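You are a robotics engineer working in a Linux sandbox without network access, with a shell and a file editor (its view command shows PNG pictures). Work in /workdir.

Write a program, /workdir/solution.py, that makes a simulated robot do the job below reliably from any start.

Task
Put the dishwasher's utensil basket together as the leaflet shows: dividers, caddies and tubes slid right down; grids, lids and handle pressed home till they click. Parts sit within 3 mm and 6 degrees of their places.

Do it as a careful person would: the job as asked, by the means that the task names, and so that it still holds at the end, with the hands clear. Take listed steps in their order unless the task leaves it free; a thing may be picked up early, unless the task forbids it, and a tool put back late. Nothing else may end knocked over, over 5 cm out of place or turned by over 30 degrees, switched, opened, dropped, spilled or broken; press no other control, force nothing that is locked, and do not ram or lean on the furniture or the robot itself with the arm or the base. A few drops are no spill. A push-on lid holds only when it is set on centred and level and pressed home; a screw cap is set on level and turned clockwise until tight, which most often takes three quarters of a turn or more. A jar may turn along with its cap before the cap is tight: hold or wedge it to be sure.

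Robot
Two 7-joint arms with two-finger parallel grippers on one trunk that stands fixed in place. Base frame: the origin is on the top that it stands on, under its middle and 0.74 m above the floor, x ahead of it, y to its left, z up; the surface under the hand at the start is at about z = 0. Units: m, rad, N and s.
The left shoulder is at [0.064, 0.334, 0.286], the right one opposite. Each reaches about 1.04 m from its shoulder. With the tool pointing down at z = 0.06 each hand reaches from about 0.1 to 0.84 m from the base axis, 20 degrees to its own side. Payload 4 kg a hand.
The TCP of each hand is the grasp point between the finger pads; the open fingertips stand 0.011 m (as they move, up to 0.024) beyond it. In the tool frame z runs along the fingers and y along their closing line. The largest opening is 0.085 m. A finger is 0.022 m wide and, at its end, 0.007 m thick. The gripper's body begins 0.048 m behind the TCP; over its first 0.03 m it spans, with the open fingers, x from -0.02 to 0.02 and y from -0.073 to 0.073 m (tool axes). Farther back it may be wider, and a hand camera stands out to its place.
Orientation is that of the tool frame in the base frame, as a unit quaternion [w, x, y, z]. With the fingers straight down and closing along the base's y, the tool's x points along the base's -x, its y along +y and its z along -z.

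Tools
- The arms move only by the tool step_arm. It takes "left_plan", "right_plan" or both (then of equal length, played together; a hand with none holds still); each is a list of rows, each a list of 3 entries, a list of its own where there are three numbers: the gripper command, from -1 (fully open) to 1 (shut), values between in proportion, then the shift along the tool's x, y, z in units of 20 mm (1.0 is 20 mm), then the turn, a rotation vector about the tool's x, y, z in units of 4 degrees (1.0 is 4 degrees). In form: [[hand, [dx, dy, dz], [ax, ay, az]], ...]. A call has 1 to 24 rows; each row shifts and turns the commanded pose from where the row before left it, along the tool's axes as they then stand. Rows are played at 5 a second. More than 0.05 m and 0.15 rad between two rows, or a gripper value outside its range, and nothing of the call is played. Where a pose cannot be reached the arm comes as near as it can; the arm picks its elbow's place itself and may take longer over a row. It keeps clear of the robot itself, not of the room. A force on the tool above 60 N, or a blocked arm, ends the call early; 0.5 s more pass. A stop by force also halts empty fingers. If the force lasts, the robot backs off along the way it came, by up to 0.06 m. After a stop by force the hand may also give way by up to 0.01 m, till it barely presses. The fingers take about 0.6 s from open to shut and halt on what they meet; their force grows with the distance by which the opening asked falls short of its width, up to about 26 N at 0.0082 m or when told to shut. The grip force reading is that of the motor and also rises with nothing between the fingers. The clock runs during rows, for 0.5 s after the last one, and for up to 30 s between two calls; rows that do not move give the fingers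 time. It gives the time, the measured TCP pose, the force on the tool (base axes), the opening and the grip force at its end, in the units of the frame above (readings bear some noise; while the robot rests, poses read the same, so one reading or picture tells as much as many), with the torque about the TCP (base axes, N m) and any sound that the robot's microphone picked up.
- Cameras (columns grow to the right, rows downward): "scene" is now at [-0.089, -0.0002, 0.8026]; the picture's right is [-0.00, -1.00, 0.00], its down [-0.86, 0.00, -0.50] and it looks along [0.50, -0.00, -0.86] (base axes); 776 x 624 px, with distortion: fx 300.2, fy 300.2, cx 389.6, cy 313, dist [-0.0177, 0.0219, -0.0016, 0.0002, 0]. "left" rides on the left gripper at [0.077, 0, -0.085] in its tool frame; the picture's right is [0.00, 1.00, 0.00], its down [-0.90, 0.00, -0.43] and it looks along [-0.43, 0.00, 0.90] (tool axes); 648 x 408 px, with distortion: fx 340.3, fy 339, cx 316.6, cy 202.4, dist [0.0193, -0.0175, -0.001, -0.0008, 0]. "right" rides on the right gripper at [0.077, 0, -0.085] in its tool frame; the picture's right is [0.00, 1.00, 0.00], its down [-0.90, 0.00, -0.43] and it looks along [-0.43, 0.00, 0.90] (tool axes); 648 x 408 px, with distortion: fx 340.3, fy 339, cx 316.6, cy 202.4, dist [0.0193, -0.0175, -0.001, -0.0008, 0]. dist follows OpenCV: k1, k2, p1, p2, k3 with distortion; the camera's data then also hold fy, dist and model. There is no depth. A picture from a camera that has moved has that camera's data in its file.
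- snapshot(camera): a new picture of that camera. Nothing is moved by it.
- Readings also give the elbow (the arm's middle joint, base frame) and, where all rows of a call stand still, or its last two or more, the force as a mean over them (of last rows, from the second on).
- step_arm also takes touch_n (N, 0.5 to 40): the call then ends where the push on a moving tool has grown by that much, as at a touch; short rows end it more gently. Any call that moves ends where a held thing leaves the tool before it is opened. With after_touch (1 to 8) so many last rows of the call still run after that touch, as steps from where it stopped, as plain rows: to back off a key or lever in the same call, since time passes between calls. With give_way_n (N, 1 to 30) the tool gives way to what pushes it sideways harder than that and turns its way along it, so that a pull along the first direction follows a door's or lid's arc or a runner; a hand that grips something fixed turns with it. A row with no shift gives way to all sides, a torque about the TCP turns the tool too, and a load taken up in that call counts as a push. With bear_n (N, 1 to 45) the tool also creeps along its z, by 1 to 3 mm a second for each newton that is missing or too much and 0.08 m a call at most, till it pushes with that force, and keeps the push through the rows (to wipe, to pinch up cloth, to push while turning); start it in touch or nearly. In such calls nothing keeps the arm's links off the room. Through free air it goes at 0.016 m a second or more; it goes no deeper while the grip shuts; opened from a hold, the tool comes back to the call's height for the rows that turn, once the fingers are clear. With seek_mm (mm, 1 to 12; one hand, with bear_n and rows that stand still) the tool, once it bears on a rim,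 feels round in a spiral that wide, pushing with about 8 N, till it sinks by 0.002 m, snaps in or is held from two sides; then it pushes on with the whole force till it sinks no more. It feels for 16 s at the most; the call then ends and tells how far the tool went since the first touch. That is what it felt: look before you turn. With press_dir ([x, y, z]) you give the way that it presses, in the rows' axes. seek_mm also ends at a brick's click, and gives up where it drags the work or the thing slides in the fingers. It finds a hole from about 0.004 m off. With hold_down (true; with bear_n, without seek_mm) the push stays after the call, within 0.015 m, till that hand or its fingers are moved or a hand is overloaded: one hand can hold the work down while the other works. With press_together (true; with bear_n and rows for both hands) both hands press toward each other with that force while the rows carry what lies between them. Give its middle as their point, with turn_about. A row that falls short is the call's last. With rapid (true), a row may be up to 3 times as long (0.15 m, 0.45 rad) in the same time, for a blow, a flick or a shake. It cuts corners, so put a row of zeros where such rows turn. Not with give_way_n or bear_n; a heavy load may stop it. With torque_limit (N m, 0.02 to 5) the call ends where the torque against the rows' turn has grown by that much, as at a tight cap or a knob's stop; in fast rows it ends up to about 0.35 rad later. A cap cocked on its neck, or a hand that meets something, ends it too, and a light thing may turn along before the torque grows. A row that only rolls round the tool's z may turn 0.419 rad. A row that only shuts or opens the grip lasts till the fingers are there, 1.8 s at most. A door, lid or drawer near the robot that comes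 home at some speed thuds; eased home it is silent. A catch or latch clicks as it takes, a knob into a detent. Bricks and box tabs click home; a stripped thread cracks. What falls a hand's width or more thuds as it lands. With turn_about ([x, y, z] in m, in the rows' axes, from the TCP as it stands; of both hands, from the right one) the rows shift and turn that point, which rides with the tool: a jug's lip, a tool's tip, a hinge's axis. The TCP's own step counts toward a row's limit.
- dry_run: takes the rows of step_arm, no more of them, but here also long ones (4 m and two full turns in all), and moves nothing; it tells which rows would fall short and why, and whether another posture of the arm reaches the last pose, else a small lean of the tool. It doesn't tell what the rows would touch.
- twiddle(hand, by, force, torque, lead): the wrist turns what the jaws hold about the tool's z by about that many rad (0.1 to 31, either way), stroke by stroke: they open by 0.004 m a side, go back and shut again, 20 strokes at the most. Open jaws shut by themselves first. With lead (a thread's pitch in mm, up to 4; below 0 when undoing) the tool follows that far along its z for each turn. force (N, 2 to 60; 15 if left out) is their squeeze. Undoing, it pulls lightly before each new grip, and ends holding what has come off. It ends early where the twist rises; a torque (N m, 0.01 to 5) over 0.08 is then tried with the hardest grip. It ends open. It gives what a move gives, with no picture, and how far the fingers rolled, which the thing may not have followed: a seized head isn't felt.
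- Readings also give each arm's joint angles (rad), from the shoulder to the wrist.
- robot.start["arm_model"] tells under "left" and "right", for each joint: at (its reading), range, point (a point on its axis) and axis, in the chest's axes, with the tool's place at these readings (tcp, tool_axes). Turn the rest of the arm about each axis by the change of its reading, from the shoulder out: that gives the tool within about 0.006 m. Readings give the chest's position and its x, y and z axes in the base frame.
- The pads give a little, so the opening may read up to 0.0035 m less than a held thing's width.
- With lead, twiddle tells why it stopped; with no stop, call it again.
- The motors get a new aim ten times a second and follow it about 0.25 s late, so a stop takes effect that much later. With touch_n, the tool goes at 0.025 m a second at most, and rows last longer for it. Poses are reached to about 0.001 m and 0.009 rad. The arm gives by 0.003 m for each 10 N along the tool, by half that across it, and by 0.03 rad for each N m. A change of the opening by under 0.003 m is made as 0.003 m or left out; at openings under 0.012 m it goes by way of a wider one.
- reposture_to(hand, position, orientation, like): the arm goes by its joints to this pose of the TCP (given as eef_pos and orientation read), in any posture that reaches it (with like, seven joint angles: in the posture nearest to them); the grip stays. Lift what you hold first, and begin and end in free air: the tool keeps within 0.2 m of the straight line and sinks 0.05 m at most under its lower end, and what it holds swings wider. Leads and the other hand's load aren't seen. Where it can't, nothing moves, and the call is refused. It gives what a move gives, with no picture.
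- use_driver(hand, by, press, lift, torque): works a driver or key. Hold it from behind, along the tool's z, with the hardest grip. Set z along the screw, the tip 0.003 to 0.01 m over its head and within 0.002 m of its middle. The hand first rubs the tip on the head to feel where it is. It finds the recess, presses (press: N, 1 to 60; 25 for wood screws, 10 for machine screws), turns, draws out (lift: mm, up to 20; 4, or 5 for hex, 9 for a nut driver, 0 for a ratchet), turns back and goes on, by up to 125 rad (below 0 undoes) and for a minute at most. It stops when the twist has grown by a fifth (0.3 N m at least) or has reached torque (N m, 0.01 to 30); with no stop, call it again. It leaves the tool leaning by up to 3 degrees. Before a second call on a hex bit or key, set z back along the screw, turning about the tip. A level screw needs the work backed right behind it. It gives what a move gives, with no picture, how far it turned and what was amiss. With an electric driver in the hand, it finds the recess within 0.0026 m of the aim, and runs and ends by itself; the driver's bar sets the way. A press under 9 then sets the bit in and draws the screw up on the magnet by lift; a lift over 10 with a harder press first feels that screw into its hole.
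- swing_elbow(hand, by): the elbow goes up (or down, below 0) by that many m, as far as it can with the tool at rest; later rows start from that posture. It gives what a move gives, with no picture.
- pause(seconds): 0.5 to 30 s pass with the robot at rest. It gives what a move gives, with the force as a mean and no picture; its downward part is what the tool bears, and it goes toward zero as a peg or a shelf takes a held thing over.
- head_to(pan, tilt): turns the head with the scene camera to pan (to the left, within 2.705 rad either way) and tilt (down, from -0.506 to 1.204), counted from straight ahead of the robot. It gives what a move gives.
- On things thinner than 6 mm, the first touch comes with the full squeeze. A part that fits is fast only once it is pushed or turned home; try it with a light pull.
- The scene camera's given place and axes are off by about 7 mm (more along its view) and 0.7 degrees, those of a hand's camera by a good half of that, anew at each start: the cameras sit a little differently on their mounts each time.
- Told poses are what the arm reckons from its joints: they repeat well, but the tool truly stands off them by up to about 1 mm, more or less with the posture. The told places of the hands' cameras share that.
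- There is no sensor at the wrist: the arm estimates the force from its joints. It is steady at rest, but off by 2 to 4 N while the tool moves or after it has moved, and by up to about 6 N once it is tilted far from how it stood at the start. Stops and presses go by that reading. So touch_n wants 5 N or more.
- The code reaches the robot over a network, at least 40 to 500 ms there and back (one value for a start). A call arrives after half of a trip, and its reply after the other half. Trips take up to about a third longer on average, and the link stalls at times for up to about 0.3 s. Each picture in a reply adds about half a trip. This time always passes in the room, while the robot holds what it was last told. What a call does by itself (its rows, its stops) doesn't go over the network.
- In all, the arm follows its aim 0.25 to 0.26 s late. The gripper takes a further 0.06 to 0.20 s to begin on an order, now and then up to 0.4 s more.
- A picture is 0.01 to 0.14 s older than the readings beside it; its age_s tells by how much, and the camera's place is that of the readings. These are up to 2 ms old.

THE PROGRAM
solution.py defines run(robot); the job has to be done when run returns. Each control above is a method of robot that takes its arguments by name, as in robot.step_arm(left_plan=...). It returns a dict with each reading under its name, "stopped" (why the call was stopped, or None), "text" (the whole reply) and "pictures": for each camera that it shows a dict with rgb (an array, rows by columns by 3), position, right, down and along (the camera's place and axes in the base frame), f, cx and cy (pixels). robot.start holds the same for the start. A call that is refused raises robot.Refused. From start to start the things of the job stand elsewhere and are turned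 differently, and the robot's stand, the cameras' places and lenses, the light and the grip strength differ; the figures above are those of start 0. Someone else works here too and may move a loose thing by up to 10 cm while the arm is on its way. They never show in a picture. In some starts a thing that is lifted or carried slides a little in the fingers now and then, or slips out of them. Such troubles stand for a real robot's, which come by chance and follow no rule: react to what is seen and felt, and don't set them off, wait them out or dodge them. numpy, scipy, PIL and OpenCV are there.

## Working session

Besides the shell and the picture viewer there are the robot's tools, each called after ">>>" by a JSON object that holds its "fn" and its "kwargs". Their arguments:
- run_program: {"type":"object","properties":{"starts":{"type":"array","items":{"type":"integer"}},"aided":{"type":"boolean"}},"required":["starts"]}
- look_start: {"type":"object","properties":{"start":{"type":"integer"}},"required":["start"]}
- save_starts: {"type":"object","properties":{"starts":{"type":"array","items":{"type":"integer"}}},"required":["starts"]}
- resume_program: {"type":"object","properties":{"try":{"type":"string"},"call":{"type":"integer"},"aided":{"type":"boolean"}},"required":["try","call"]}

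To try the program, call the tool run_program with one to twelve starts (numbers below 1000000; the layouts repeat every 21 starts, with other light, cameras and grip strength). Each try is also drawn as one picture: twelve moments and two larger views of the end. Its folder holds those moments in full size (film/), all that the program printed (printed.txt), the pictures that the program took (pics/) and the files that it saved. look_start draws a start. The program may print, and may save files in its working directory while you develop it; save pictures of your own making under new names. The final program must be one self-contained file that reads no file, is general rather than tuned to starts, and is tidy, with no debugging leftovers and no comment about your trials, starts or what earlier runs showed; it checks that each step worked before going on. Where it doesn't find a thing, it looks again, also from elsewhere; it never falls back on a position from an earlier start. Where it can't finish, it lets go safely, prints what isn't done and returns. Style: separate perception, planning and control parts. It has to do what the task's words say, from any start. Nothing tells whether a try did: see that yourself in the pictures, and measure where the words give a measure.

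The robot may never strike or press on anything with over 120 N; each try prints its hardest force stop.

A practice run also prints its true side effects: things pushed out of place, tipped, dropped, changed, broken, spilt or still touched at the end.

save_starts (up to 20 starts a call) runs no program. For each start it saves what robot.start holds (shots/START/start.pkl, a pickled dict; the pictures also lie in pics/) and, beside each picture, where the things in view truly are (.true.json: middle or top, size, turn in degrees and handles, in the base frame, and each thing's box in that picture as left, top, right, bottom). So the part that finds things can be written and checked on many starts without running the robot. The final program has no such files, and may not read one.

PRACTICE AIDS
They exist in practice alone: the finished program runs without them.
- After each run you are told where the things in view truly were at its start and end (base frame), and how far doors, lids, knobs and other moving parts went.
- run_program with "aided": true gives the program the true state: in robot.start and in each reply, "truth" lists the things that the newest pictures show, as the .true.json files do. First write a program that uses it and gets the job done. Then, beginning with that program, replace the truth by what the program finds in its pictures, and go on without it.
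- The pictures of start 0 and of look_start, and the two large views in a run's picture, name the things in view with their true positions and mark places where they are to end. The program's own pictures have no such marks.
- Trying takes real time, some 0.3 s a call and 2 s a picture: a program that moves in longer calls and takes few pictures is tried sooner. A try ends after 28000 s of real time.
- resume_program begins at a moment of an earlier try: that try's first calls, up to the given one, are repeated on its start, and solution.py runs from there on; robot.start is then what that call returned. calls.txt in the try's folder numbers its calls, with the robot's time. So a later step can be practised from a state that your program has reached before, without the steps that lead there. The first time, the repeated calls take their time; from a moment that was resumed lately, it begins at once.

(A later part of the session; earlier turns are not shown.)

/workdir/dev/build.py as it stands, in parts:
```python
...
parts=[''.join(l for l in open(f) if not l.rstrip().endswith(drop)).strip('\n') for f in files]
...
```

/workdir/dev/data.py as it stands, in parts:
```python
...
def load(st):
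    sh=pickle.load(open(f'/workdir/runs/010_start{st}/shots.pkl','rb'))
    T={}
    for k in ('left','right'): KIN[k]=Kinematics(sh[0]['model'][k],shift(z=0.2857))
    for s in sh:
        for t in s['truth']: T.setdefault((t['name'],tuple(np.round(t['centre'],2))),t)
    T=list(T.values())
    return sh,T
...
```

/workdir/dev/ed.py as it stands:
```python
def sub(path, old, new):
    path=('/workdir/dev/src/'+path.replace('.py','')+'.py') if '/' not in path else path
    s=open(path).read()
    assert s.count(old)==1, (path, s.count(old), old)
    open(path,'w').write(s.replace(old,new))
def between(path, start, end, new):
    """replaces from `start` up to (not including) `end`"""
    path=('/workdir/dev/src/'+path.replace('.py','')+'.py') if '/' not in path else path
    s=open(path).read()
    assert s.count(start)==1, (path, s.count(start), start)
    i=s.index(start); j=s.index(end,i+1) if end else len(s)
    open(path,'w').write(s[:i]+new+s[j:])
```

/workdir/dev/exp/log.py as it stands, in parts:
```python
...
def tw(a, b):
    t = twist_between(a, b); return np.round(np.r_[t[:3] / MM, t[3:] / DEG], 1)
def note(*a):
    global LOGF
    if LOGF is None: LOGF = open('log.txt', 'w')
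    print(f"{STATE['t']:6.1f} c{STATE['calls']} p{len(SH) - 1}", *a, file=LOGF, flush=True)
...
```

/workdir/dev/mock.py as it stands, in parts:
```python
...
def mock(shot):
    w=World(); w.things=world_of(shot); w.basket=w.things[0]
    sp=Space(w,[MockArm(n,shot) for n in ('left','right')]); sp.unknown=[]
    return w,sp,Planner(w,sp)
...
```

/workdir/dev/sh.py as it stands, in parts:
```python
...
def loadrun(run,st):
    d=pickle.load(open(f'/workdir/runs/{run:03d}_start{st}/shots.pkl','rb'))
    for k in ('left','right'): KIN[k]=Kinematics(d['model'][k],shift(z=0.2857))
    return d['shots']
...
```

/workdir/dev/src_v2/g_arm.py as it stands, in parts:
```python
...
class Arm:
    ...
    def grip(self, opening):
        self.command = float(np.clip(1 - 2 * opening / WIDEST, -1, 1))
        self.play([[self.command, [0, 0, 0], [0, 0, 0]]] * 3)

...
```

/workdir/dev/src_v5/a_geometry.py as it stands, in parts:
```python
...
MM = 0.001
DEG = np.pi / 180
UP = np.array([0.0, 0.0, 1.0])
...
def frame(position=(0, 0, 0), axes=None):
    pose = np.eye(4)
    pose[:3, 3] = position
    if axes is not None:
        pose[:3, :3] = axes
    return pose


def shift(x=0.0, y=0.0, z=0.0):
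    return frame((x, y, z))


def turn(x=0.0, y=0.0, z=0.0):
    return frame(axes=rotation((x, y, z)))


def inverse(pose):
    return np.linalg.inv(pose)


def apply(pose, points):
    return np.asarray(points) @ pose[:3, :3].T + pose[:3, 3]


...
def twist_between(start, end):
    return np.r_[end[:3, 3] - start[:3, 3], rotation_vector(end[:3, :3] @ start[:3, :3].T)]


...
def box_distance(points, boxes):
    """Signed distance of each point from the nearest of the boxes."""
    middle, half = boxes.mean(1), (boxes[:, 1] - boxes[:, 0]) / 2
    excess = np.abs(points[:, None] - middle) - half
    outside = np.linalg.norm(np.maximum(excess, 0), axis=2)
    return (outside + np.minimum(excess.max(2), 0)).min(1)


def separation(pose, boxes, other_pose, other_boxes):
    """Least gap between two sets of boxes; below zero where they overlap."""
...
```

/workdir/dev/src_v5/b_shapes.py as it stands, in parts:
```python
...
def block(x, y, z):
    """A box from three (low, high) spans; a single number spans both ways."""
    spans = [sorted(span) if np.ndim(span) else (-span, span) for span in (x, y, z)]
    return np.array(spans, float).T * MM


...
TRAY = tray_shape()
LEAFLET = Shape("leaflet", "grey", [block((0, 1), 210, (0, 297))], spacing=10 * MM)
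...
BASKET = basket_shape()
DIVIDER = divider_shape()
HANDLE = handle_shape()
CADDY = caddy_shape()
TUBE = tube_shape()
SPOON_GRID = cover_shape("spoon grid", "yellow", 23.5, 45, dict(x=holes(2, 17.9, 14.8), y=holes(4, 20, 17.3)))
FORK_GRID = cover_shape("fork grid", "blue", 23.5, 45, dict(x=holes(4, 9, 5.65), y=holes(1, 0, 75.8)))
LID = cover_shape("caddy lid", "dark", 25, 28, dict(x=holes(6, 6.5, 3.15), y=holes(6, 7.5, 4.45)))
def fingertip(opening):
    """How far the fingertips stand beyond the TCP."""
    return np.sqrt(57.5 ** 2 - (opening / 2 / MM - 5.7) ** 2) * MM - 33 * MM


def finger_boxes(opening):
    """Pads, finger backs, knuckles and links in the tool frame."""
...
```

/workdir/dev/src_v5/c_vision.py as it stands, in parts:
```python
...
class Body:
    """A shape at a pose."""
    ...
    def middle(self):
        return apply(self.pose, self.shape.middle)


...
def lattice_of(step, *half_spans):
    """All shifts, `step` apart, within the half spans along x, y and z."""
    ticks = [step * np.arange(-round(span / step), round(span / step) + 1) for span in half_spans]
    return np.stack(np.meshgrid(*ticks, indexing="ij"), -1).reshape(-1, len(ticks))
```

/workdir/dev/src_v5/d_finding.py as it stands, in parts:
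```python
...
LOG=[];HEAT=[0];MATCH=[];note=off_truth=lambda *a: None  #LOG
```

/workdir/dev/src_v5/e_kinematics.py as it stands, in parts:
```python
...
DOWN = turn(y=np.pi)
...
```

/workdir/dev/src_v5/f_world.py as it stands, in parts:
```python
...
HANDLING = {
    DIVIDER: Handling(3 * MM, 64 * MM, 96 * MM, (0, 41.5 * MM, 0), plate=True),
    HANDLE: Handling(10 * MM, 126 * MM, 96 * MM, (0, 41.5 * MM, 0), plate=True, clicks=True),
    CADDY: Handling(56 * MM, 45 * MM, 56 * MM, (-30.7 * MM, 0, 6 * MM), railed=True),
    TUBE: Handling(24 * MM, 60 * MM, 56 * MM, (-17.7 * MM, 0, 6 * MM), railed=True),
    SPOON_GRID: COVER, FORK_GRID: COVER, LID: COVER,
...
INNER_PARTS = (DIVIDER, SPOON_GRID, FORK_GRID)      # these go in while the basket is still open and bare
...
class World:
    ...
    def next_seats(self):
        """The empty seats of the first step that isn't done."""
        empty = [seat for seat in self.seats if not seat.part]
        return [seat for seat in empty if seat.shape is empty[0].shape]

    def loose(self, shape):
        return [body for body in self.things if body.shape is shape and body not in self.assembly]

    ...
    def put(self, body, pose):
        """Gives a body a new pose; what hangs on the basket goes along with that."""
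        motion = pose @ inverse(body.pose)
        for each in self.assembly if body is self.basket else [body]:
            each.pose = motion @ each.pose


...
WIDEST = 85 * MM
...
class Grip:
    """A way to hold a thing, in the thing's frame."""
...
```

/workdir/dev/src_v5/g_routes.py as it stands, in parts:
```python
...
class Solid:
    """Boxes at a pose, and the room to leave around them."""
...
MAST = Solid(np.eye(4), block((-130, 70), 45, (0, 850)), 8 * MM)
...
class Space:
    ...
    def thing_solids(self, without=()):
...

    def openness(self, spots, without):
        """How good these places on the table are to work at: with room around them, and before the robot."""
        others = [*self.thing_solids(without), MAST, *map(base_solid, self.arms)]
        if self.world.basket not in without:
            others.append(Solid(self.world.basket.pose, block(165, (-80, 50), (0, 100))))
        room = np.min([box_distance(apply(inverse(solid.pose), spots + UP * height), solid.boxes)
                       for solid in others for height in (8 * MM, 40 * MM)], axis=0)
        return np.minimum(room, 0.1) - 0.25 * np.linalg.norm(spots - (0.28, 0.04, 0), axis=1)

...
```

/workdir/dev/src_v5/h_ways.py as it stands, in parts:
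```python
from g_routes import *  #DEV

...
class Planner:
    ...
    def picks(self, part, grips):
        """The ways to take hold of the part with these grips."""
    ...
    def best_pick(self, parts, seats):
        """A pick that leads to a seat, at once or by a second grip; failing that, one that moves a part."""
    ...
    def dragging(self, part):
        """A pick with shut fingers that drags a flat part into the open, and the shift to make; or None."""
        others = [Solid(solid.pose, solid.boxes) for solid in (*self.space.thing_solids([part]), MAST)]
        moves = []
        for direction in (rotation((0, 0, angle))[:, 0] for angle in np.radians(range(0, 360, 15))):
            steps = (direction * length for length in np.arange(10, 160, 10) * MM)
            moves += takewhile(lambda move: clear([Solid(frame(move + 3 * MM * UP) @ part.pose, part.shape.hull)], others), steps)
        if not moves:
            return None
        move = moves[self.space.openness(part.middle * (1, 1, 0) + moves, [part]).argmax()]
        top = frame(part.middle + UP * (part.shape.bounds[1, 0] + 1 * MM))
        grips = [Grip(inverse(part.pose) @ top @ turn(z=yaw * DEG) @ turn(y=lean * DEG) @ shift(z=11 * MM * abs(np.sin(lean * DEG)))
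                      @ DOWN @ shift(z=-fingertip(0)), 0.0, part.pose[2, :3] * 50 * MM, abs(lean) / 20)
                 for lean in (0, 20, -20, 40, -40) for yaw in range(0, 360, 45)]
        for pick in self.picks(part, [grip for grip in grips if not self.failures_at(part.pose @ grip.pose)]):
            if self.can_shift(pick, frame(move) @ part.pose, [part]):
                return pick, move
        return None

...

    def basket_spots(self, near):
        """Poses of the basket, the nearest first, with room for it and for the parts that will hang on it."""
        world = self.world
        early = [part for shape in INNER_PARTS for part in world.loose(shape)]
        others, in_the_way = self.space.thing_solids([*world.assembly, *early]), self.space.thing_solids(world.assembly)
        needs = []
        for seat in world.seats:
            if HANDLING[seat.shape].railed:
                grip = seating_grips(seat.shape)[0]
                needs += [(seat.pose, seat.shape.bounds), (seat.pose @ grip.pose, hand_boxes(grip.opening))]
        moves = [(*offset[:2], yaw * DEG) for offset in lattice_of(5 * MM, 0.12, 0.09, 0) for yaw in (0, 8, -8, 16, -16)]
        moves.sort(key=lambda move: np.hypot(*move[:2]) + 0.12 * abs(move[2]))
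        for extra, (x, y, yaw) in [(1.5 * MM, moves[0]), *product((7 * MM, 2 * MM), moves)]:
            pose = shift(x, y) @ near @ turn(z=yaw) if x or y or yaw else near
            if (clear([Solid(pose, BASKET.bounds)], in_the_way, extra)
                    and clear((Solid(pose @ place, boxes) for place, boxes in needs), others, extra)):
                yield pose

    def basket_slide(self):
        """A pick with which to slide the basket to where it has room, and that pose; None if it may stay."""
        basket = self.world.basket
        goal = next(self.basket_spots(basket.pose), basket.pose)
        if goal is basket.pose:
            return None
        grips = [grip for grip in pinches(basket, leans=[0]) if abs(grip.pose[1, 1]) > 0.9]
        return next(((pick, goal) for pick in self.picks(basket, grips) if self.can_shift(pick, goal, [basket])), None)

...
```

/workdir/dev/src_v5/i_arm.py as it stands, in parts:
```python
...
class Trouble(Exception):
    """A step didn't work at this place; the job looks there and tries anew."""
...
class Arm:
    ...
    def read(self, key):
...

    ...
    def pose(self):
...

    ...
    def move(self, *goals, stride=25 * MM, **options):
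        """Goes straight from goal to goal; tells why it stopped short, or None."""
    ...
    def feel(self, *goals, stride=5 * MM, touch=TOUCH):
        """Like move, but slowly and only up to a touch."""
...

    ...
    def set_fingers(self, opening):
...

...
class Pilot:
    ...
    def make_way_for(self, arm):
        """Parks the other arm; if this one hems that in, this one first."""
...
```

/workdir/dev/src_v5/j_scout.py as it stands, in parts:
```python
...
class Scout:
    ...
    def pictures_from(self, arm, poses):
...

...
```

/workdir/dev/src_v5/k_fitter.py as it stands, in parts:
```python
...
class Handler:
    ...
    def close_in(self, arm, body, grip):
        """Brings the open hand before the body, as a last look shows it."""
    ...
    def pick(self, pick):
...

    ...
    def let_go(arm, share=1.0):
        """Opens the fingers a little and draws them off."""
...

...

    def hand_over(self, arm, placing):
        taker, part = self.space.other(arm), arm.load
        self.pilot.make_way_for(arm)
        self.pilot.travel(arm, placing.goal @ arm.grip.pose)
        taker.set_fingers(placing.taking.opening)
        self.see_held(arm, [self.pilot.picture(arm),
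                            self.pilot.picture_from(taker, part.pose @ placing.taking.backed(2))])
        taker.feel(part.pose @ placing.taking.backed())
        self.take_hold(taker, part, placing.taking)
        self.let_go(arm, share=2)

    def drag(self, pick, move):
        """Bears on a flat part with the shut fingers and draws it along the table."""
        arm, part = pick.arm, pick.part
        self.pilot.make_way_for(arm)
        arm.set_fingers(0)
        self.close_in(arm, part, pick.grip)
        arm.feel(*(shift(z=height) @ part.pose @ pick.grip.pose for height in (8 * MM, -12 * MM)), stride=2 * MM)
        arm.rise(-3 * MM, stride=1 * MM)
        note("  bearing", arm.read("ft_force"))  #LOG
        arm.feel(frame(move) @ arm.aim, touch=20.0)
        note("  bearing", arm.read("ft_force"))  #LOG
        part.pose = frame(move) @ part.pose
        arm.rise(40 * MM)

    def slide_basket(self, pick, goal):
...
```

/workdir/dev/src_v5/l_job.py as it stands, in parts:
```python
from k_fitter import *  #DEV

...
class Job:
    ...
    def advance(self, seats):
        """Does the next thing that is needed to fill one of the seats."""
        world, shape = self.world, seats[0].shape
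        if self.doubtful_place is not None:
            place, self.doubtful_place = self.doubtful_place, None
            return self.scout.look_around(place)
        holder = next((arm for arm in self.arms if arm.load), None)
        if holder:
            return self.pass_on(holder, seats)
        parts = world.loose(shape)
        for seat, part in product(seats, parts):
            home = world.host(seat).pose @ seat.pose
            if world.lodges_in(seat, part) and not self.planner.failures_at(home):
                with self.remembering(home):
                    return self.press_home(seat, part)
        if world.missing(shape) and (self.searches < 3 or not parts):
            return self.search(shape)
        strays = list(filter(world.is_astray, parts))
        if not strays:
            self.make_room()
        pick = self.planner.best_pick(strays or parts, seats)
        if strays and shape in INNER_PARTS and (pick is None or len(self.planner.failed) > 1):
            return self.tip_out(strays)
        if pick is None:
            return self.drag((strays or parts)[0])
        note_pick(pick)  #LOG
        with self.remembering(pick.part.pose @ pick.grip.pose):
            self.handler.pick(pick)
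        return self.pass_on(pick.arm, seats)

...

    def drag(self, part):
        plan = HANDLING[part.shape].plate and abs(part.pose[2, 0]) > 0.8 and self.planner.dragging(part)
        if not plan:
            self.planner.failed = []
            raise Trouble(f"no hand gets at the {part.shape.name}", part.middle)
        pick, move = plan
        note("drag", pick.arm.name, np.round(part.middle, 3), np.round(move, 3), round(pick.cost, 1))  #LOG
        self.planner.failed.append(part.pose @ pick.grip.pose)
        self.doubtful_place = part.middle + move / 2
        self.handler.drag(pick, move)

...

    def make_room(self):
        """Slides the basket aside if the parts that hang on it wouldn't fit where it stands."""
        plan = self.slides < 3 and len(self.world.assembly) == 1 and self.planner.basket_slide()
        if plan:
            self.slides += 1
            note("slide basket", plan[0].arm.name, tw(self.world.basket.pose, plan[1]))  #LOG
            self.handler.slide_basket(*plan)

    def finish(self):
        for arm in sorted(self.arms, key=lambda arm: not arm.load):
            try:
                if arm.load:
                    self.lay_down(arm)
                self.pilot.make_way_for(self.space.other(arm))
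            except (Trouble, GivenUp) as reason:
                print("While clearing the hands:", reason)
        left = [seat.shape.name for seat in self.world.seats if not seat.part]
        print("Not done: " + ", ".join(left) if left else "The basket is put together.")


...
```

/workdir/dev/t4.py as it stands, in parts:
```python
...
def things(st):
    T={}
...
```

View /tmp/o.png

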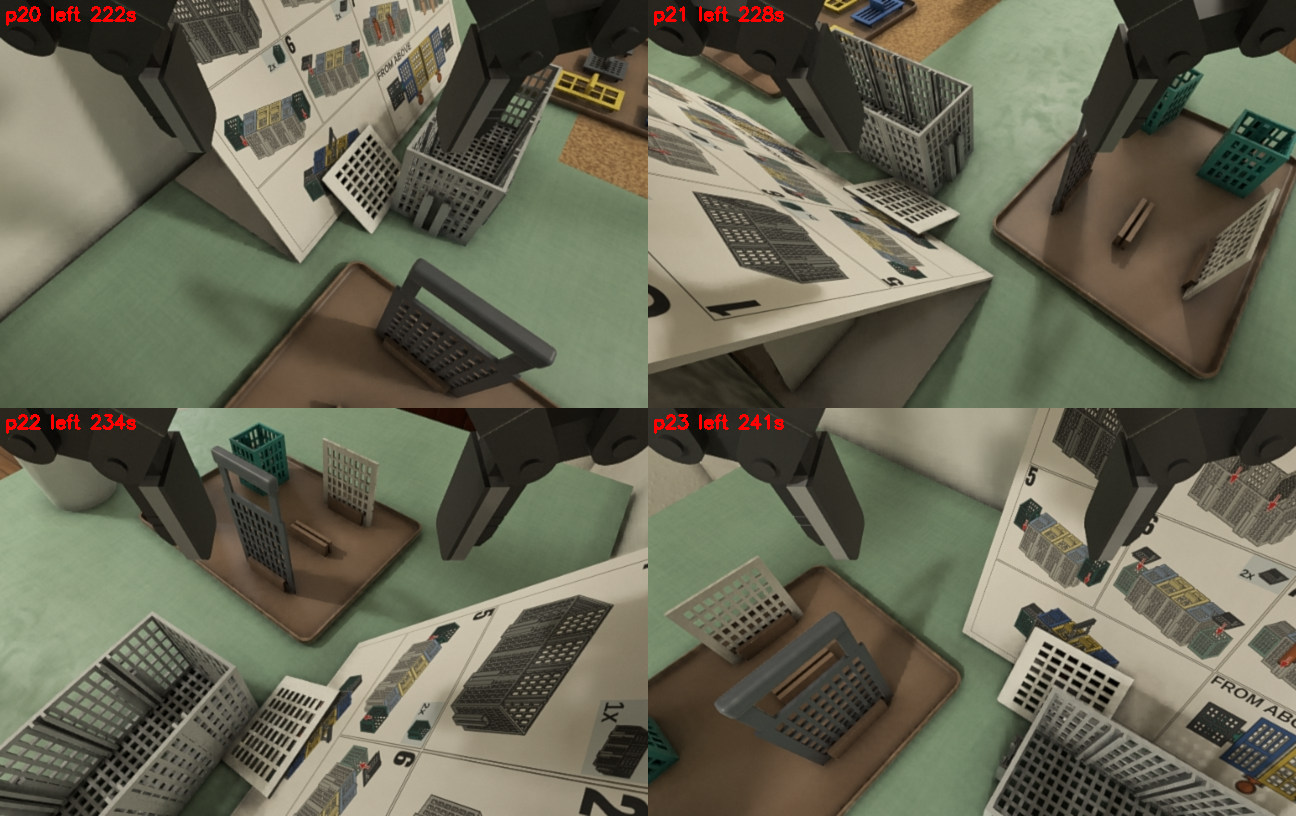

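```bash
cd /workdir/dev && cat exp/resume.py; cat exp/inject.py; cat exp/log.py; cat ed.py; cat resume.txt; sed -n 140,146p ../runs/024_start27/calls.txt | cut -c1-200
```

```text
def restore(robot, run, st, k):
    d = pickle.load(open(f'/workdir/runs/{run:03d}_start{st}/shots.pkl', 'rb')); s = d['shots'][k]
    start = dict(robot.start); start['arm_model'] = d['model']
    start.update(robot.pause(seconds=0.5)); robot.start = start
    job = STATE['job'] = Job(robot); w = job.world
    by = {x.name: x for x in (BASKET, DIVIDER, HANDLE, CADDY, TUBE, SPOON_GRID, FORK_GRID, LID, TRAY, LEAFLET)}
    w.things = [Body(by[n], p.copy()) for n, p in s['world']]; w.basket = w.things[0]
    for seat, f in zip(w.seats, s['seats']):
        if f and HANDLING[seat.shape].railed:
            seat.part = min([b for b in w.things if b.shape.name == seat.shape.name], key=lambda b: np.linalg.norm(b.pose[:3, 3] - (w.basket.pose @ seat.pose)[:3, 3]))
        elif f:
            p = Body(seat.shape, w.host(seat).pose @ seat.pose); w.things.append(p); w.fill(seat, p)
    for arm in job.arms:
        arm.mount = [x['mount'] for x in d['shots'] if x['cam'] == arm.name][-1]
        arm.command = float(np.clip(1 - 2 * arm.opening / WIDEST, -1, 1))
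    job.space.unknown = []; job.scout.first_look = lambda: None
    job.scout.azimuth = s.get('azimuth', 0)
    return job
def run(robot):
    np.set_printoptions(suppress=True, linewidth=200)
    try:
        RES = eval(open('/workdir/dev/resume.txt').read())
        job = restore(robot, *RES[:3])
        if len(RES) > 3: job.doubtful_place = np.array(RES[3])
        if 'INJ' in globals(): INJ['done'].add(sum(s.part is not None for s in job.world.seats))
        experiment(job)
    except Exception:
        note(traceback.format_exc()); print(traceback.format_exc()[-400:])
    finally:
        pickle.dump(dict(shots=SH, model=robot.start['arm_model']), open('shots.pkl', 'wb'))
CFG = eval(open('/workdir/dev/cfg.txt').read())
_call = Arm.call
INJ = dict(load=None, left=-1, done=set())
def _inject(self, control, **arguments):
    if self.load is not None and self.load.shape.name != 'basket':
        if 'rng' not in INJ: INJ['rng'] = np.random.default_rng(int(STATE['job'].world.basket.middle[0] * 1e3) + CFG['seed'])
        if INJ['load'] is not self.load:
            INJ['from'] = self.load.middle; INJ['load'] = self.load; w = STATE['job'].world; key = sum(s.part is not None for s in w.seats) + 13 - len(w.seats)
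            INJ['left'] = INJ['rng'].integers(*CFG.get('when', (1, 11))) if key not in INJ['done'] and INJ['rng'].uniform() < CFG['prob'].get(self.load.shape.name, CFG['prob']['default']) else -1
            INJ['done'].add(key)
        INJ['left'] -= 1
        if INJ['left'] == 0:
            row = lambda c: {f'{self.name}_plan': [[c, [0, 0, 0], [0, 0, 0]]] * 3}
            if CFG.get('to'):
                job, r = STATE['job'], INJ['rng']; b = job.world.basket; kind = CFG['to'][r.integers(len(CFG['to']))]
                place = {'in': lambda: apply(b.pose, (r.uniform(-0.07, 0.07), r.uniform(-0.02, 0.02), 0)), 'rim': lambda: apply(b.pose, (r.uniform(-0.12, 0.12), r.uniform(-0.06, 0.06), 0)),
                         'way': lambda: b.middle + r.uniform(0.2, 1) * (INJ['from'] - b.middle) + r.normal(0, 0.02, 3), 'mast': lambda: np.array([r.uniform(0.1, 0.16), r.uniform(-0.15, 0.2), 0])}[kind]()
                to = frame((*place[:2], 0.14 + self.load.middle[2] - Solid(self.load.pose, self.load.shape.bounds).low[2])) @ turn(z=r.uniform(-0.6, 0.6)) @ frame(-self.load.middle) @ self.aim
                with suppress(Trouble): job.pilot.make_way_for(self); job.pilot.travel(self, to)
                note('INJECT at', kind)
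                if self.load is None: return _call(self, 'pause', seconds=0.5)
            elif self.load.shape.name in CFG.get('aim', ()):
                b, r = STATE['job'].world.basket, INJ['rng']; off = b.middle - self.load.middle
                if np.hypot(*off[:2]) < 0.2:
                    to = frame(self.load.middle + off * (1, 1, 0) * r.uniform(0.4, 1) + UP * 0.025) @ turn(z=r.uniform(-0.7, 0.7)) @ frame(-self.load.middle) @ self.aim
                    self.move(shift(z=0.025) @ self.aim, to)
            self.robot.step_arm(**row(float(np.clip(1 - 2 * (self.grip.width + 8 * MM) / WIDEST, -1, 1)))); self.robot.step_arm(**row(self.command))
            STATE['calls'] += 2
            note('INJECT', self.load.shape.name, np.round(self.load.middle, 3))
            control, arguments = 'pause', dict(seconds=0.5); self.aim = self.pose
    return _call(self, control, **arguments)
Arm.call = _inject
def experiment(job):
    w = job.world
    job.scout.first_look()
    with suppress(Trouble): job.make_room()
    for name in CFG.get('skip', ()):
        w.seats = [s for s in w.seats if s.shape.name != name]
    while w.next_seats() and w.next_seats()[0].shape.name != CFG.get('until'):
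        try:
            job.fill_one_seat()
        except (Trouble, GivenUp) as reason:
            note('GIVEN UP', reason)
            shape = w.next_seats()[0].shape
            w.seats = [s for s in w.seats if s.part or not (s.shape is shape or s.on and not s.on.part)]
            if any(a.load for a in job.arms): break
    job.finish()
import pickle, time, traceback
SH = []; TRUTH = {}; STATE = dict(t=0.0, calls=0)
LOGF = None
NAMES = {'divider': 'basket divider', 'handle': 'basket handle', 'caddy lid': 'caddy lid', 'tube': 'chopstick tube', 'fork grid': 'fork grid', 'spoon grid': 'spoon grid', 'caddy': 'side caddy', 'basket': 'utensil basket'}
def tw(a, b):
    t = twist_between(a, b); return np.round(np.r_[t[:3] / MM, t[3:] / DEG], 1)
def note(*a):
    global LOGF
    if LOGF is None: LOGF = open('log.txt', 'w')
    print(f"{STATE['t']:6.1f} c{STATE['calls']} p{len(SH) - 1}", *a, file=LOGF, flush=True)
def note_reply(arm, control, arguments, reply):
    STATE['t'] = reply.get('time_s', STATE['t']); STATE['calls'] += 1
    if reply.get('heard') and reply['heard'] != 'snap': note('   heard', reply['heard'])
    s = reply['stopped']
    if s and 'changed by as much as was asked' not in s: note('   stopped', control, s[:160], arm.read('ft_force'))
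    elif not s and hasattr(arm, 'aim'):
        d, a = gap_between(arm.aim, arm.pose)
        if (d > 3 * MM or a > 1.5 * DEG) and abs(arm.read('ft_force')[2]) < 6: note('   short', arm.name, control, tw(arm.aim, arm.pose), np.round(arm.joints, 2), reply['text'][:0])
def note_picture(arm, reply, view):
    STATE['calls'] += 1
    d = dict(reply['pictures'][arm.name]); d['rgb'] = cv2.imencode('.png', d['rgb'])[1]
    d.update(cam=arm.name, truth=reply.get('truth'), tool=view.tool, opening=arm.opening, mount=arm.mount, held=arm.held if arm.load else None, seats=[(s.part is not None) for s in STATE['job'].world.seats] if 'job' in STATE else [], load=arm.load and arm.load.shape.name,
             joints={k: arm.readings[k + '_joint angles'] for k in ('left', 'right')}, openings={k: arm.readings[k + '_opening'] for k in ('left', 'right')},
             world=[(b.shape.name, b.pose) for b in STATE['job'].world.things] if 'job' in STATE else [], t=STATE['t'])
    SH.append(d)
    if reply.get('truth'): STATE['truth'] = reply['truth']
def off_truth(body):
    c = [t for t in STATE.get('truth', []) if t['name'] == NAMES.get(body.shape.name)]
    if not c: return ''
    t = min(c, key=lambda t: np.linalg.norm(t['centre'] - body.middle))
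    y = wrap(heading(body.pose) - t['yaw'] * DEG) / DEG
    if body.shape.name not in ('basket', 'caddy', 'tube'): y = (y + 90) % 180 - 90
    return f"truth{np.round(np.r_[(body.middle - t['centre']) / MM, y], 1).tolist()} tilt {t['tilt']}"
def note_world(world):
    note('world', ' '.join(f"{b.shape.name}({b.middle[0]/MM:.0f},{b.middle[1]/MM:.0f},{b.middle[2]/MM:.0f}|{heading(b.pose)/DEG:.0f})" for b in world.things))
def note_pick(pick):
    note('==', pick.part.shape.name, pick.arm.name, 'from', np.round(pick.part.middle, 3), 'seat' if pick.grip.seating else f'PINCH{pick.grip.width / MM:.0f}', 'lean', round(np.degrees(np.arccos(min(1, -(pick.part.pose @ pick.grip.pose)[2, 2])))), 'cost', round(pick.cost, 1))
def note_placing(p):
    note('  ->', 'LAY' if not p else 'seat' if p.seat else 'HANDOVER' if p.taking else 'STOPOVER', p and np.round(p.goal[:3, 3], 3), p and round(heading(p.goal) / DEG), p and round(p.cost, 1))
def note_route(arm, route):
    if not route or len(route) > 1: note('  route', arm.name, route and len(route))
def run(robot):
    np.set_printoptions(suppress=True, linewidth=200)
    t0 = time.process_time()
    try:
        STATE['job'] = Job(robot); experiment(STATE['job'])
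    except Exception:
        note(traceback.format_exc()); print(traceback.format_exc()[-400:])
    finally:
        note('cpu', round(time.process_time() - t0))
        pickle.dump(dict(shots=SH, model=robot.start['arm_model']), open('shots.pkl', 'wb'))
def experiment(job): job.run()
def sub(path, old, new):
    path=('/workdir/dev/src/'+path.replace('.py','')+'.py') if '/' not in path else path
    s=open(path).read()
    assert s.count(old)==1, (path, s.count(old), old)
    open(path,'w').write(s.replace(old,new))
def between(path, start, end, new):
    """replaces from `start` up to (not including) `end`"""
    path=('/workdir/dev/src/'+path.replace('.py','')+'.py') if '/' not in path else path
    s=open(path).read()
    assert s.count(start)==1, (path, s.count(start), start)
    i=s.index(start); j=s.index(end,i+1) if end else len(s)
    open(path,'w').write(s[:i]+new+s[j:])
140 341.6 s pause
141 341.7 s snapshot
142 342.9 s pause
143 343.0 s snapshot
144 349.3 s reposture_to
145 351.1 s step_arm
146 358.6 s reposture_tocat: resume.txt: No such file or directory
```

```bash
cd /workdir/dev && cat > e1.py <<'EOF'
from ed import *
between('h_ways', '        top = frame(part.middle + UP * (part.shape.bounds[1, 0] + 1 * MM))', '        for pick in self.picks(part, [grip for grip in grips if not self.failures_at',
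'''        grips = []
        for lean, yaw in product((0, 20, -20, 40, -40), range(0, 360, 45)):
            tool = frame(part.middle) @ turn(z=yaw * DEG) @ turn(y=lean * DEG) @ DOWN @ shift(z=-fingertip(0))
            while separation(tool, finger_boxes(20 * MM), part.pose, part.shape.bounds[None]) < 1 * MM:
                tool = shift(z=2 * MM) @ tool
            grips.append(Grip(inverse(part.pose) @ tool, 0.0, part.pose[2, :3] * 50 * MM, abs(lean) / 20))
''')
sub('h_ways', 'that drags a flat part into the open', 'that drags a part into the open')
between('k_fitter', '''        """Bears on a flat part with the shut fingers''', '''        part.pose = frame(move) @ part.pose''',
'''        """Bears on a part with the shut fingers and draws it along the table."""
        arm, part = pick.arm, pick.part
        self.pilot.make_way_for(arm)
        arm.set_fingers(0)
        self.close_in(arm, part, pick.grip)
        arm.feel(*(shift(z=height) @ part.pose @ pick.grip.pose for height in (8 * MM, -25 * MM)), stride=2 * MM)
        note("  bearing", arm.read("ft_force"), arm.pose[:3, 3])  #LOG
        arm.move(frame(move) @ arm.aim, stride=3 * MM, bear_n=8.0, press_dir=(-arm.aim[2, :3]).tolist())
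        note("  bearing", arm.read("ft_force"), arm.pose[:3, 3])  #LOG
        arm.aim = arm.pose
''')
sub('l_job', 'plan = HANDLING[part.shape].plate and abs(part.pose[2, 0]) > 0.8 and self.planner.dragging(part)', 'plan = self.planner.dragging(part)')
EOF
python3 e1.py && cat > y4.py <<'EOF'
from y1 import *
sh=loadrun(24,27); s=sh[45]
w,sp,pl=mock(s)
by = {x.name: x for x in (BASKET, DIVIDER, HANDLE, CADDY, TUBE, SPOON_GRID, FORK_GRID, LID, TRAY, LEAFLET)}
w.things=[Body(by[n],p.copy()) for n,p in s['world']]; w.basket=w.things[0]
part=w.loose(DIVIDER)[0]; print(part.middle, part.pose[:3,:3], w.basket.middle)
t=time.time(); r=pl.dragging(part); print(time.time()-t)
if r: print(r[0].arm.name, r[0].cost, r[1], (part.pose@r[0].grip.pose))
EOF
cat mock.py | head -30; python3 y4.py
```

```text
from sh import *
class MockArm:
    def __init__(s,name,shot):
        s.name=name; s.kinematics=KIN[name]; s.joints=np.array(shot['joints'][name]); s.opening=shot['openings'][name]; s.load=None; s.grip=None
        s.pose=s.aim=s.kinematics.forward(s.joints)[0]
        s.camera=frame((0.077,0,-0.085),squared_up(np.column_stack([[0,1,0],[-0.9,0,-0.43],[-0.43,0,0.9]])))
    @property
    def held(s): return inverse(s.grip.pose)
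def mock(shot):
    w=World(); w.things=world_of(shot); w.basket=w.things[0]
    sp=Space(w,[MockArm(n,shot) for n in ('left','right')]); sp.unknown=[]
    return w,sp,Planner(w,sp)
def why(sp,arm,poses,opening,without):
    obs=sp.obstacles(arm,without,parked=True); j=None
    for n,pose in enumerate(poses):
        j=arm.kinematics.solve(pose,j)
        if j is None: return f'no ik at {n}'
        for i,s in enumerate(arm_solids(arm,j,opening)):
            for k,o in enumerate(obs+[base_solid(arm)]*(i>1)):
                if s.meets(o): return f'pose {n} solid {i} obstacle {k}/{len(obs)} at {np.round((o.low+o.high)/2,2)} sep {s.gap(o)*1e3:.1f}'
    return 'ok'
[0.53 0.22 0.02] [[-0.55 -0.84  0.01]
 [-0.   -0.01 -1.  ]
 [ 0.84 -0.55  0.  ]] [0.44 0.11 0.05]
0.0873250961303711
left 0.8173407733531799 [-0.   -0.15  0.  ] [[-1.   -0.    0.    0.53]
 [ 0.    1.    0.    0.22]
 [-0.    0.   -1.    0.06]
 [ 0.    0.    0.    1.  ]]
```

```bash
cd /workdir/dev && cat > e1.py <<'EOF'
from ed import *
sub('h_ways', '''    def basket_spots(self, near):
        """Poses of the basket, the nearest first, with room for it and for the parts that will hang on it."""
        world = self.world
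        early = [part for shape in INNER_PARTS for part in world.loose(shape)]
        others, in_the_way = self.space.thing_solids([*world.assembly, *early]), self.space.thing_solids(world.assembly)
''', '''    def basket_spots(self, near, well_off=()):
        """Poses of the basket, the nearest first, with room for it and for the parts that will hang on it."""
        world = self.world
        early = [part for shape in INNER_PARTS for part in world.loose(shape)]
        others, in_the_way = self.space.thing_solids([*world.assembly, *early]), self.space.thing_solids(world.assembly)
        in_the_way += [Solid(part.pose, part.shape.bounds, 60 * MM) for part in well_off]
''')
sub('h_ways', '''    def basket_slide(self):
        """A pick with which to slide the basket to where it has room, and that pose; None if it may stay."""
        basket = self.world.basket
        goal = next(self.basket_spots(basket.pose), basket.pose)
''', '''    def basket_slide(self, well_off):
        """A pick with which to slide the basket to where it has room, and that pose; None if it may stay."""
        basket = self.world.basket
        goal = next(self.basket_spots(basket.pose, well_off), basket.pose)
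''')
sub('l_job', '''        if pick is None:
            return self.drag((strays or parts)[0])
''', '''        if pick is None:
            return self.make_room(well_off=parts[:1]) or self.drag((strays or parts)[0])
''')
between('l_job', '    def make_room(self):', '    def finish(self):', '''    def make_room(self, well_off=()):
        """Slides the basket aside if it is too near other things; tells whether it did."""
        plan = self.slides < 5 and len(self.world.assembly) == 1 and self.planner.basket_slide(well_off)
        if plan:
            self.slides += 1
            note("slide basket", plan[0].arm.name, tw(self.world.basket.pose, plan[1]))  #LOG
            self.handler.slide_basket(*plan)
        return bool(plan)

''')
EOF
python3 e1.py && cat >> y4.py <<'EOF'
t=time.time(); r=pl.basket_slide([part]); print(time.time()-t, r and (r[0].arm.name, twist_between(w.basket.pose,r[1])))
w.put(w.basket,r[1]); print(pl.best_pick([part],w.next_seats()))
t=time.time(); r=pl.dragging(part); print(time.time()-t)
if r: print(r[0].arm.name, r[0].cost, r[1])
EOF
python3 y4.py; grep -n "c143 " ../runs/024_start27/log.txt | cut -c1-300
```

```text
[0.53 0.22 0.02] [[-0.55 -0.84  0.01]
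 [-0.   -0.01 -1.  ]
 [ 0.84 -0.55  0.  ]] [0.44 0.11 0.05]
0.09685039520263672
left 0.8173407733531799 [-0.   -0.15  0.  ] [[-1.   -0.    0.    0.53]
 [ 0.    1.    0.    0.22]
 [-0.    0.   -1.    0.06]
 [ 0.    0.    0.    1.  ]]
0.9476504325866699 ('left', array([-0.06,  0.  ,  0.  ,  0.  ,  0.  ,  0.  ]))
None
0.09814929962158203
left 0.8173407733531799 [-0.04 -0.14  0.  ]
45: 342.9 c143 p36   seat 0.77 [ 0.1  0.2 -0.   0.2 -0.  -0.1] truth[-0.4, -0.7, -0.1, -0.2] tilt 0
46: 342.9 c143 p36 TROUBLE no hand gets at the divider
```

```bash
cd /workdir/dev && cat > e1.py <<'EOF'
from ed import *
between('g_routes', '    def openness(self, spots, without):', None, '''    def openness(self, spots, others):
        """How good these places on the table are to work at: with room around them, and before the robot."""
        room = np.min([box_distance(apply(inverse(solid.pose), spots + UP * height), solid.boxes)
                       for solid in (*others, MAST, *map(base_solid, self.arms)) for height in (8 * MM, 40 * MM)], axis=0)
        return np.minimum(room, 0.1) - 0.25 * np.linalg.norm(spots - (0.28, 0.04, 0), axis=1)

    def open_spots(self, without):
        spots, others = lattice_of(0.03, 0.15, 0.3, 0) + (0.3, 0, 0), self.thing_solids(without)
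        if self.world.basket not in without:
            others.append(Solid(self.world.basket.pose, block(165, (-80, 50), (0, 100))))
        return spots[np.argsort(-self.openness(spots, others))[:4]]
''')
sub('h_ways', "self.space.openness(part.middle * (1, 1, 0) + moves, [part])", "self.space.openness(part.middle * (1, 1, 0) + moves, others)")
EOF
python3 e1.py && python3 y4.py
```

```text
[0.53 0.22 0.02] [[-0.55 -0.84  0.01]
 [-0.   -0.01 -1.  ]
 [ 0.84 -0.55  0.  ]] [0.44 0.11 0.05]
0.08767437934875488
left 0.8173407733531799 [-0.   -0.15  0.  ] [[-1.   -0.    0.    0.53]
 [ 0.    1.    0.    0.22]
 [-0.    0.   -1.    0.06]
 [ 0.    0.    0.    1.  ]]
0.9159684181213379 ('left', array([-0.06,  0.  ,  0.  ,  0.  ,  0.  ,  0.  ]))
None
0.09527373313903809
left 0.8173407733531799 [-0.05 -0.08  0.  ]
```

```bash
cd /workdir/dev && sed -i 's/Solid(part.pose, part.shape.bounds, 60 \* MM) for part in well_off/Solid(part.pose, part.shape.bounds, 80 * MM) for part in well_off/' src/h_ways.py && python3 y4.py | tail -4; echo "(24,27,37)" > resume.txt; echo "dict(seed=1, prob=dict(default=0), until='spoon grid')" > cfg.txt; python3 build.py exp/log.py exp/inject.py exp/resume.py; grep -n "^def \|^class " ../solution.py | tail -12
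```

```text
1.1526732444763184 ('left', array([-0.08,  0.  ,  0.  ,  0.  ,  0.  ,  0.  ]))
None
0.10216927528381348
left 0.8173407733531799 [-0.06 -0.1   0.  ]
2878 lines
2807:def note_picture(arm, reply, view):
2815:def off_truth(body):
2822:def note_world(world):
2824:def note_pick(pick):
2826:def note_placing(p):
2828:def note_route(arm, route):
2830:def run(robot):
2840:def experiment(job): job.run()
2846:def _inject(self, control, **arguments):
2875:def experiment(job):
2892:def restore(robot, run, st, k):
2910:def run(robot):
```

>>> {"fn": "resume_program", "kwargs": {"try": "024_start27", "call": 143, "aided": true}}

```text
start 27: the program ran to its end; ended at 677 s after 137 calls; force stops 0; side effects: none; picture: runs/025_start27/film.png
truly, at the start (base frame, m): utensil basket middle [0.457, 0.126, 0.05], turned -88.0 degrees; basket divider middle [0.417, 0.51, 0.052], turned -95.0 degrees; side caddy middle [0.268, 0.503, 0.039], turned -5.0 degrees; chopstick tube middle [0.456, -0.14, 0.044], turned -180.0 degrees; basket divider middle [0.411, 0.436, 0.052], turned -95.0 degrees; side caddy middle [0.225, 0.387, 0.039], turned 71.0 degrees; chopstick tube middle [0.456, -0.22, 0.044], turned -180.0 degrees; caddy lid middle [0.36, -0.18, 0.017], turned -90.0 degrees; fork grid middle [0.245, -0.102, 0.017], turned -90.0 degrees; spoon grid middle [0.245, -0.18, 0.017], turned -90.0 degrees; caddy lid middle [0.36, -0.258, 0.017], turned -90.0 degrees; fork grid middle [0.245, -0.258, 0.017], turned -90.0 degrees; spoon grid middle [0.37, -0.102, 0.017], turned -90.0 degrees; basket handle middle [0.405, 0.36, 0.082], turned -95.0 degrees; utensil basket leaflet middle [0.64, 0.135, 0.133], turned -90.0 degrees; grid tray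 middle [0.34, -0.18, 0.006], turned -90.0 degrees
truly, at the end (base frame, m): utensil basket middle [0.322, 0.115, 0.05], turned -89.0 degrees; basket divider middle [0.327, 0.062, 0.052], turned 91.0 degrees; side caddy middle [0.268, 0.503, 0.039], turned -5.0 degrees; chopstick tube middle [0.456, -0.14, 0.044], turned -180.0 degrees; basket divider middle [0.325, 0.167, 0.052], turned -89.0 degrees; side caddy middle [0.225, 0.386, 0.039], turned 71.0 degrees; chopstick tube middle [0.456, -0.22, 0.044], turned -180.0 degrees; caddy lid middle [0.36, -0.18, 0.017], turned -90.0 degrees; fork grid middle [0.245, -0.102, 0.017], turned -90.0 degrees; spoon grid middle [0.245, -0.18, 0.017], turned -90.0 degrees; caddy lid middle [0.36, -0.258, 0.017], turned -90.0 degrees; fork grid middle [0.245, -0.258, 0.017], turned -90.0 degrees; spoon grid middle [0.37, -0.102, 0.017], turned -90.0 degrees; basket handle middle [0.405, 0.359, 0.082], turned -95.0 degrees; checked napkin middle [0.13, -0.519, 0.017], its own corners [[0.077, -0.516, 0.025], [0.139, -0.607, 0.003], [0.106, -0.561, 0.032], [0.07, -0.408, 0.003]], 19% lying open; divider tray middle [0.352, 0.441, 0.012], turned -95.0 degrees
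Not done: spoon grid, spoon grid, fork grid, fork grid, caddy, caddy, caddy lid, caddy lid, tube, tube, handle
```

```bash
cd /workdir/dev && grep -v "world\|recheck\|work \|miss\|watcher" ../runs/025_start27/log.txt | cut -c1-190 | head -60
```

```text
 346.6 c4 p1 slide basket left [-80.   0.   0.   0.   0.   0.]
 369.1 c13 p2 gripped 0.0067 [-0.1  0.1 -0.1  0.1  0.1 -0.3]
 377.4 c18 p3 slid 0.81 [ 0.6 -0.6  0.1  0.   0.  -0.5]
 377.4 c18 p3 drag left [0.536 0.224 0.027] [-0.055 -0.095  0.   ] 0.8
 400.7 c24 p4 see divider 0.38 [ 2.5 -0.4 -2.5 -1.6  0.8 -1.7] truth[35.1, 0.9, 24.3, 64.7] tilt 90
 408.6 c28 p5 see divider 0.38 [ 2.1  0.1 -1.2 -1.8 -1.6 -1.9] truth[34.6, 1.4, 25.7, 64.4] tilt 90
 408.6 c28 p5 TROUBLE the divider isn't where it was
 442.3 c41 p9   follow basket 0.73 [ 0.4 -0.4 -0.2  0.   0.   0. ] truth[0.0, -1.7, -0.2, 0.5] tilt 0
 442.3 c41 p9   seated? divider 0.35 truth[-2.6, 103.2, 1.1, 0.6] tilt 0
 442.3 c41 p9   tumbled divider 1.12 0.87 0.94 [0.502 0.222 0.002] 90 truth[0.1, -1.0, 0.3, 76.5] tilt 90
 442.3 c41 p9 slide basket left [-45.   0.   0.   0.   0.   0.]
 472.9 c49 p10 gripped 0.0067 [-0.5  0.   0.1  0.2  0.  -0.2]
 479.7 c54 p11 slid 0.81 [-0.6 -0.2  0.2 -0.  -0.  -0.4]
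 479.7 c54 p11 drag left [0.502 0.222 0.002] [-0.045 -0.078  0.   ] 0.7
 503.3 c60 p12 see divider 0.83 [ 0.  -0.2 -0.2 -0.1 -0.5 -0.1] truth[0.0, -1.2, 0.2, 55.2] tilt 90
 512.1 c63 p12   bearing [-0.6 -0.6  1. ] [0.5023 0.2219 0.0269]
 519.4 c65 p12   bearing [-0.2  2.2  8.1] [0.4575 0.144  0.0268]
 520.4 c66 p12    short left step_arm [-1.1 -0.5 -3.1 -0.1 -0.  -0. ] [ 0.32  0.64 -0.16  1.87  0.16  0.64  2.56] 
 522.4 c67 p12    short left step_arm [-0.9 -0.5 -3.3 -0.   0.1 -0. ] [ 0.32  0.64 -0.16  1.87  0.16  0.64  2.56] 
 523.9 c68 p12    short left step_arm [-0.3  0.6 -3.2 -0.1  0.1 -0. ] [ 0.31  0.5  -0.18  1.78  0.12  0.86  2.6 ] 
 559.8 c80 p16   follow basket 0.75 [ 0.2 -0.4 -0.2  0.   0.   0.1] truth[0.6, -1.2, -0.2, 0.1] tilt 0
 559.8 c80 p16 == divider left from [0.46  0.146 0.003] PINCH83 lean 0 cost 3.0
 571.7 c84 p17 see divider 0.78 [ 0.3  1.8 -1.6 -1.7 -0.1 -0.1] truth[0.3, -1.4, 0.5, -5.1] tilt 90
 583.0 c89 p17 gripped 0.0829 [ 4.  -0.4 -0.6  0.2 -0.1  0.2]
 584.3 c90 p17   -> HANDOVER [0.359 0.028 0.231] 100 -1.4
 604.8 c101 p20 see divider 0.77 [ 0.5 -0.   0.7  0.3 -0.9  0.1] truth[0.7, -0.8, 0.9, -0.1] tilt 37
 610.5 c104 p20 gripped 0.0032 [-0.4  0.9 -1.1 -0.1 -0.1 -0. ]
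 613.6 c106 p20   -> seat [-0.052  0.     0.004] 0 0.0
 652.0 c125 p26   entry None [-1.7 -0.7 87.6  0.3  0.1 -0. ]
 660.0 c127 p26   down 1.2 [ 1.4 -0.8  3.2]
 665.6 c133 p28   seat 0.76 [-0.3 -0.1 -0.1  0.  -0.   0.1] truth[-0.1, -1.0, -0.1, 0.5] tilt 0
 669.5 c134 p28   route right 2
```

```bash
cd /workdir/dev && cat > e1.py <<'EOF'
from ed import *
sub('j_scout', '''        self.pilot.make_way_for(arm)
        arm.set_fingers(WIDEST)
        return self.pictures_from(arm, plans[arm])
''', '''        if not plans[arm]:
            raise Trouble("no camera gets near enough to the place")
        self.pilot.make_way_for(arm)
        arm.set_fingers(WIDEST)
        return self.pictures_from(arm, plans[arm])
''')
sub('k_fitter', '''    def hand_over(self, arm, placing):''', '''    def set_down_below(self, arm):
        """Lowers the load onto whatever is under it."""
        arm.feel(shift(z=-arm.load.middle[2]) @ arm.aim)
        self.let_go(arm)

    def hand_over(self, arm, placing):''')
sub('l_job', '''        except (Trouble, GivenUp) as reason:
            print("Stopped:", reason)
        self.finish()
''', '''        except Exception as reason:
            print("Stopped:", reason)
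            note(traceback.format_exc())  #LOG
        self.finish()
''')
between('l_job', '    def finish(self):', '        left = [seat', '''    def finish(self):
        """Lets go of whatever is held, takes the hands clear and tells what is left to do."""
        for arm, release in product(self.arms, (self.lay_down, self.handler.set_down_below)):
            with suppress(Exception):
                if arm.load:
                    release(arm)
        for arm in self.arms:
            with suppress(Exception):
                self.pilot.make_way_for(arm)
''')
sub('l_job', '''            return self.make_room(well_off=parts[:1]) or self.drag((strays or parts)[0])
''', '''            return self.free_up((strays or parts)[0])
''')
between('l_job', '    def drag(self, part):', '        if not plan:\n            self.planner.failed = []', '''    def free_up(self, part):
        """Where no hand gets at a part: slides the basket away from it, or else drags it into the open."""
        if self.make_room(well_off=[part]):
            self.doubtful_place = part.middle
            return
        plan = self.planner.dragging(part)
''')
EOF
python3 e1.py && sed -n 85,135p src/l_job.py; echo "dict(seed=2, prob=dict(default=0.4, divider=0), when=(1,9))" > cfg.txt; python3 build.py exp/log.py exp/inject.py
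```

```text
    @contextmanager
    def remembering(self, pose):
        """Notes a failure against this pose, so that another way is tried next."""
        try:
            yield
        except Slipped:
            raise
        except Trouble:
            self.planner.failed.append(pose)
            raise

    def pass_on(self, arm, seats):
        """Takes the held part to a seat, or to where it can be gripped better."""
        part = arm.load
        placing = part.shape is seats[0].shape and self.planner.onward(arm, part, arm.grip, seats)
        note_placing(placing)  #LOG
        if not placing:
            self.lay_down(arm)
        elif placing.seat:
            with self.remembering(self.world.host(placing.seat).pose @ placing.goal @ arm.grip.pose):
                self.fitter.mount(arm, placing)
        elif placing.taking:
            self.handler.hand_over(arm, placing)
        else:
            self.handler.set_down(arm, placing.goal)

    def lay_down(self, arm):
        if arm.load is self.world.basket:
            goal = self.planner.basket_return(arm, self.basket_place)
            note("basket back", tw(self.basket_place, goal))  #LOG
        else:
            goal = self.planner.laying(arm, arm.load, arm.grip)
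        if goal is None:
            raise GivenUp(f"there is no room to lay the {arm.load.shape.name} down")
        self.handler.set_down(arm, goal)
        self.doubtful_place = goal[:3, 3]

    def free_up(self, part):
        """Where no hand gets at a part: slides the basket away from it, or else drags it into the open."""
        if self.make_room(well_off=[part]):
            self.doubtful_place = part.middle
            return
        plan = self.planner.dragging(part)
        if not plan:
            self.planner.failed = []
            raise Trouble(f"no hand gets at the {part.shape.name}", part.middle)
        pick, move = plan
        note("drag", pick.arm.name, np.round(part.middle, 3), np.round(move, 3), round(pick.cost, 1))  #LOG
        self.planner.failed.append(part.pose @ pick.grip.pose)
        self.doubtful_place = part.middle + move / 2
        self.handler.drag(pick, move)
2862 lines
```

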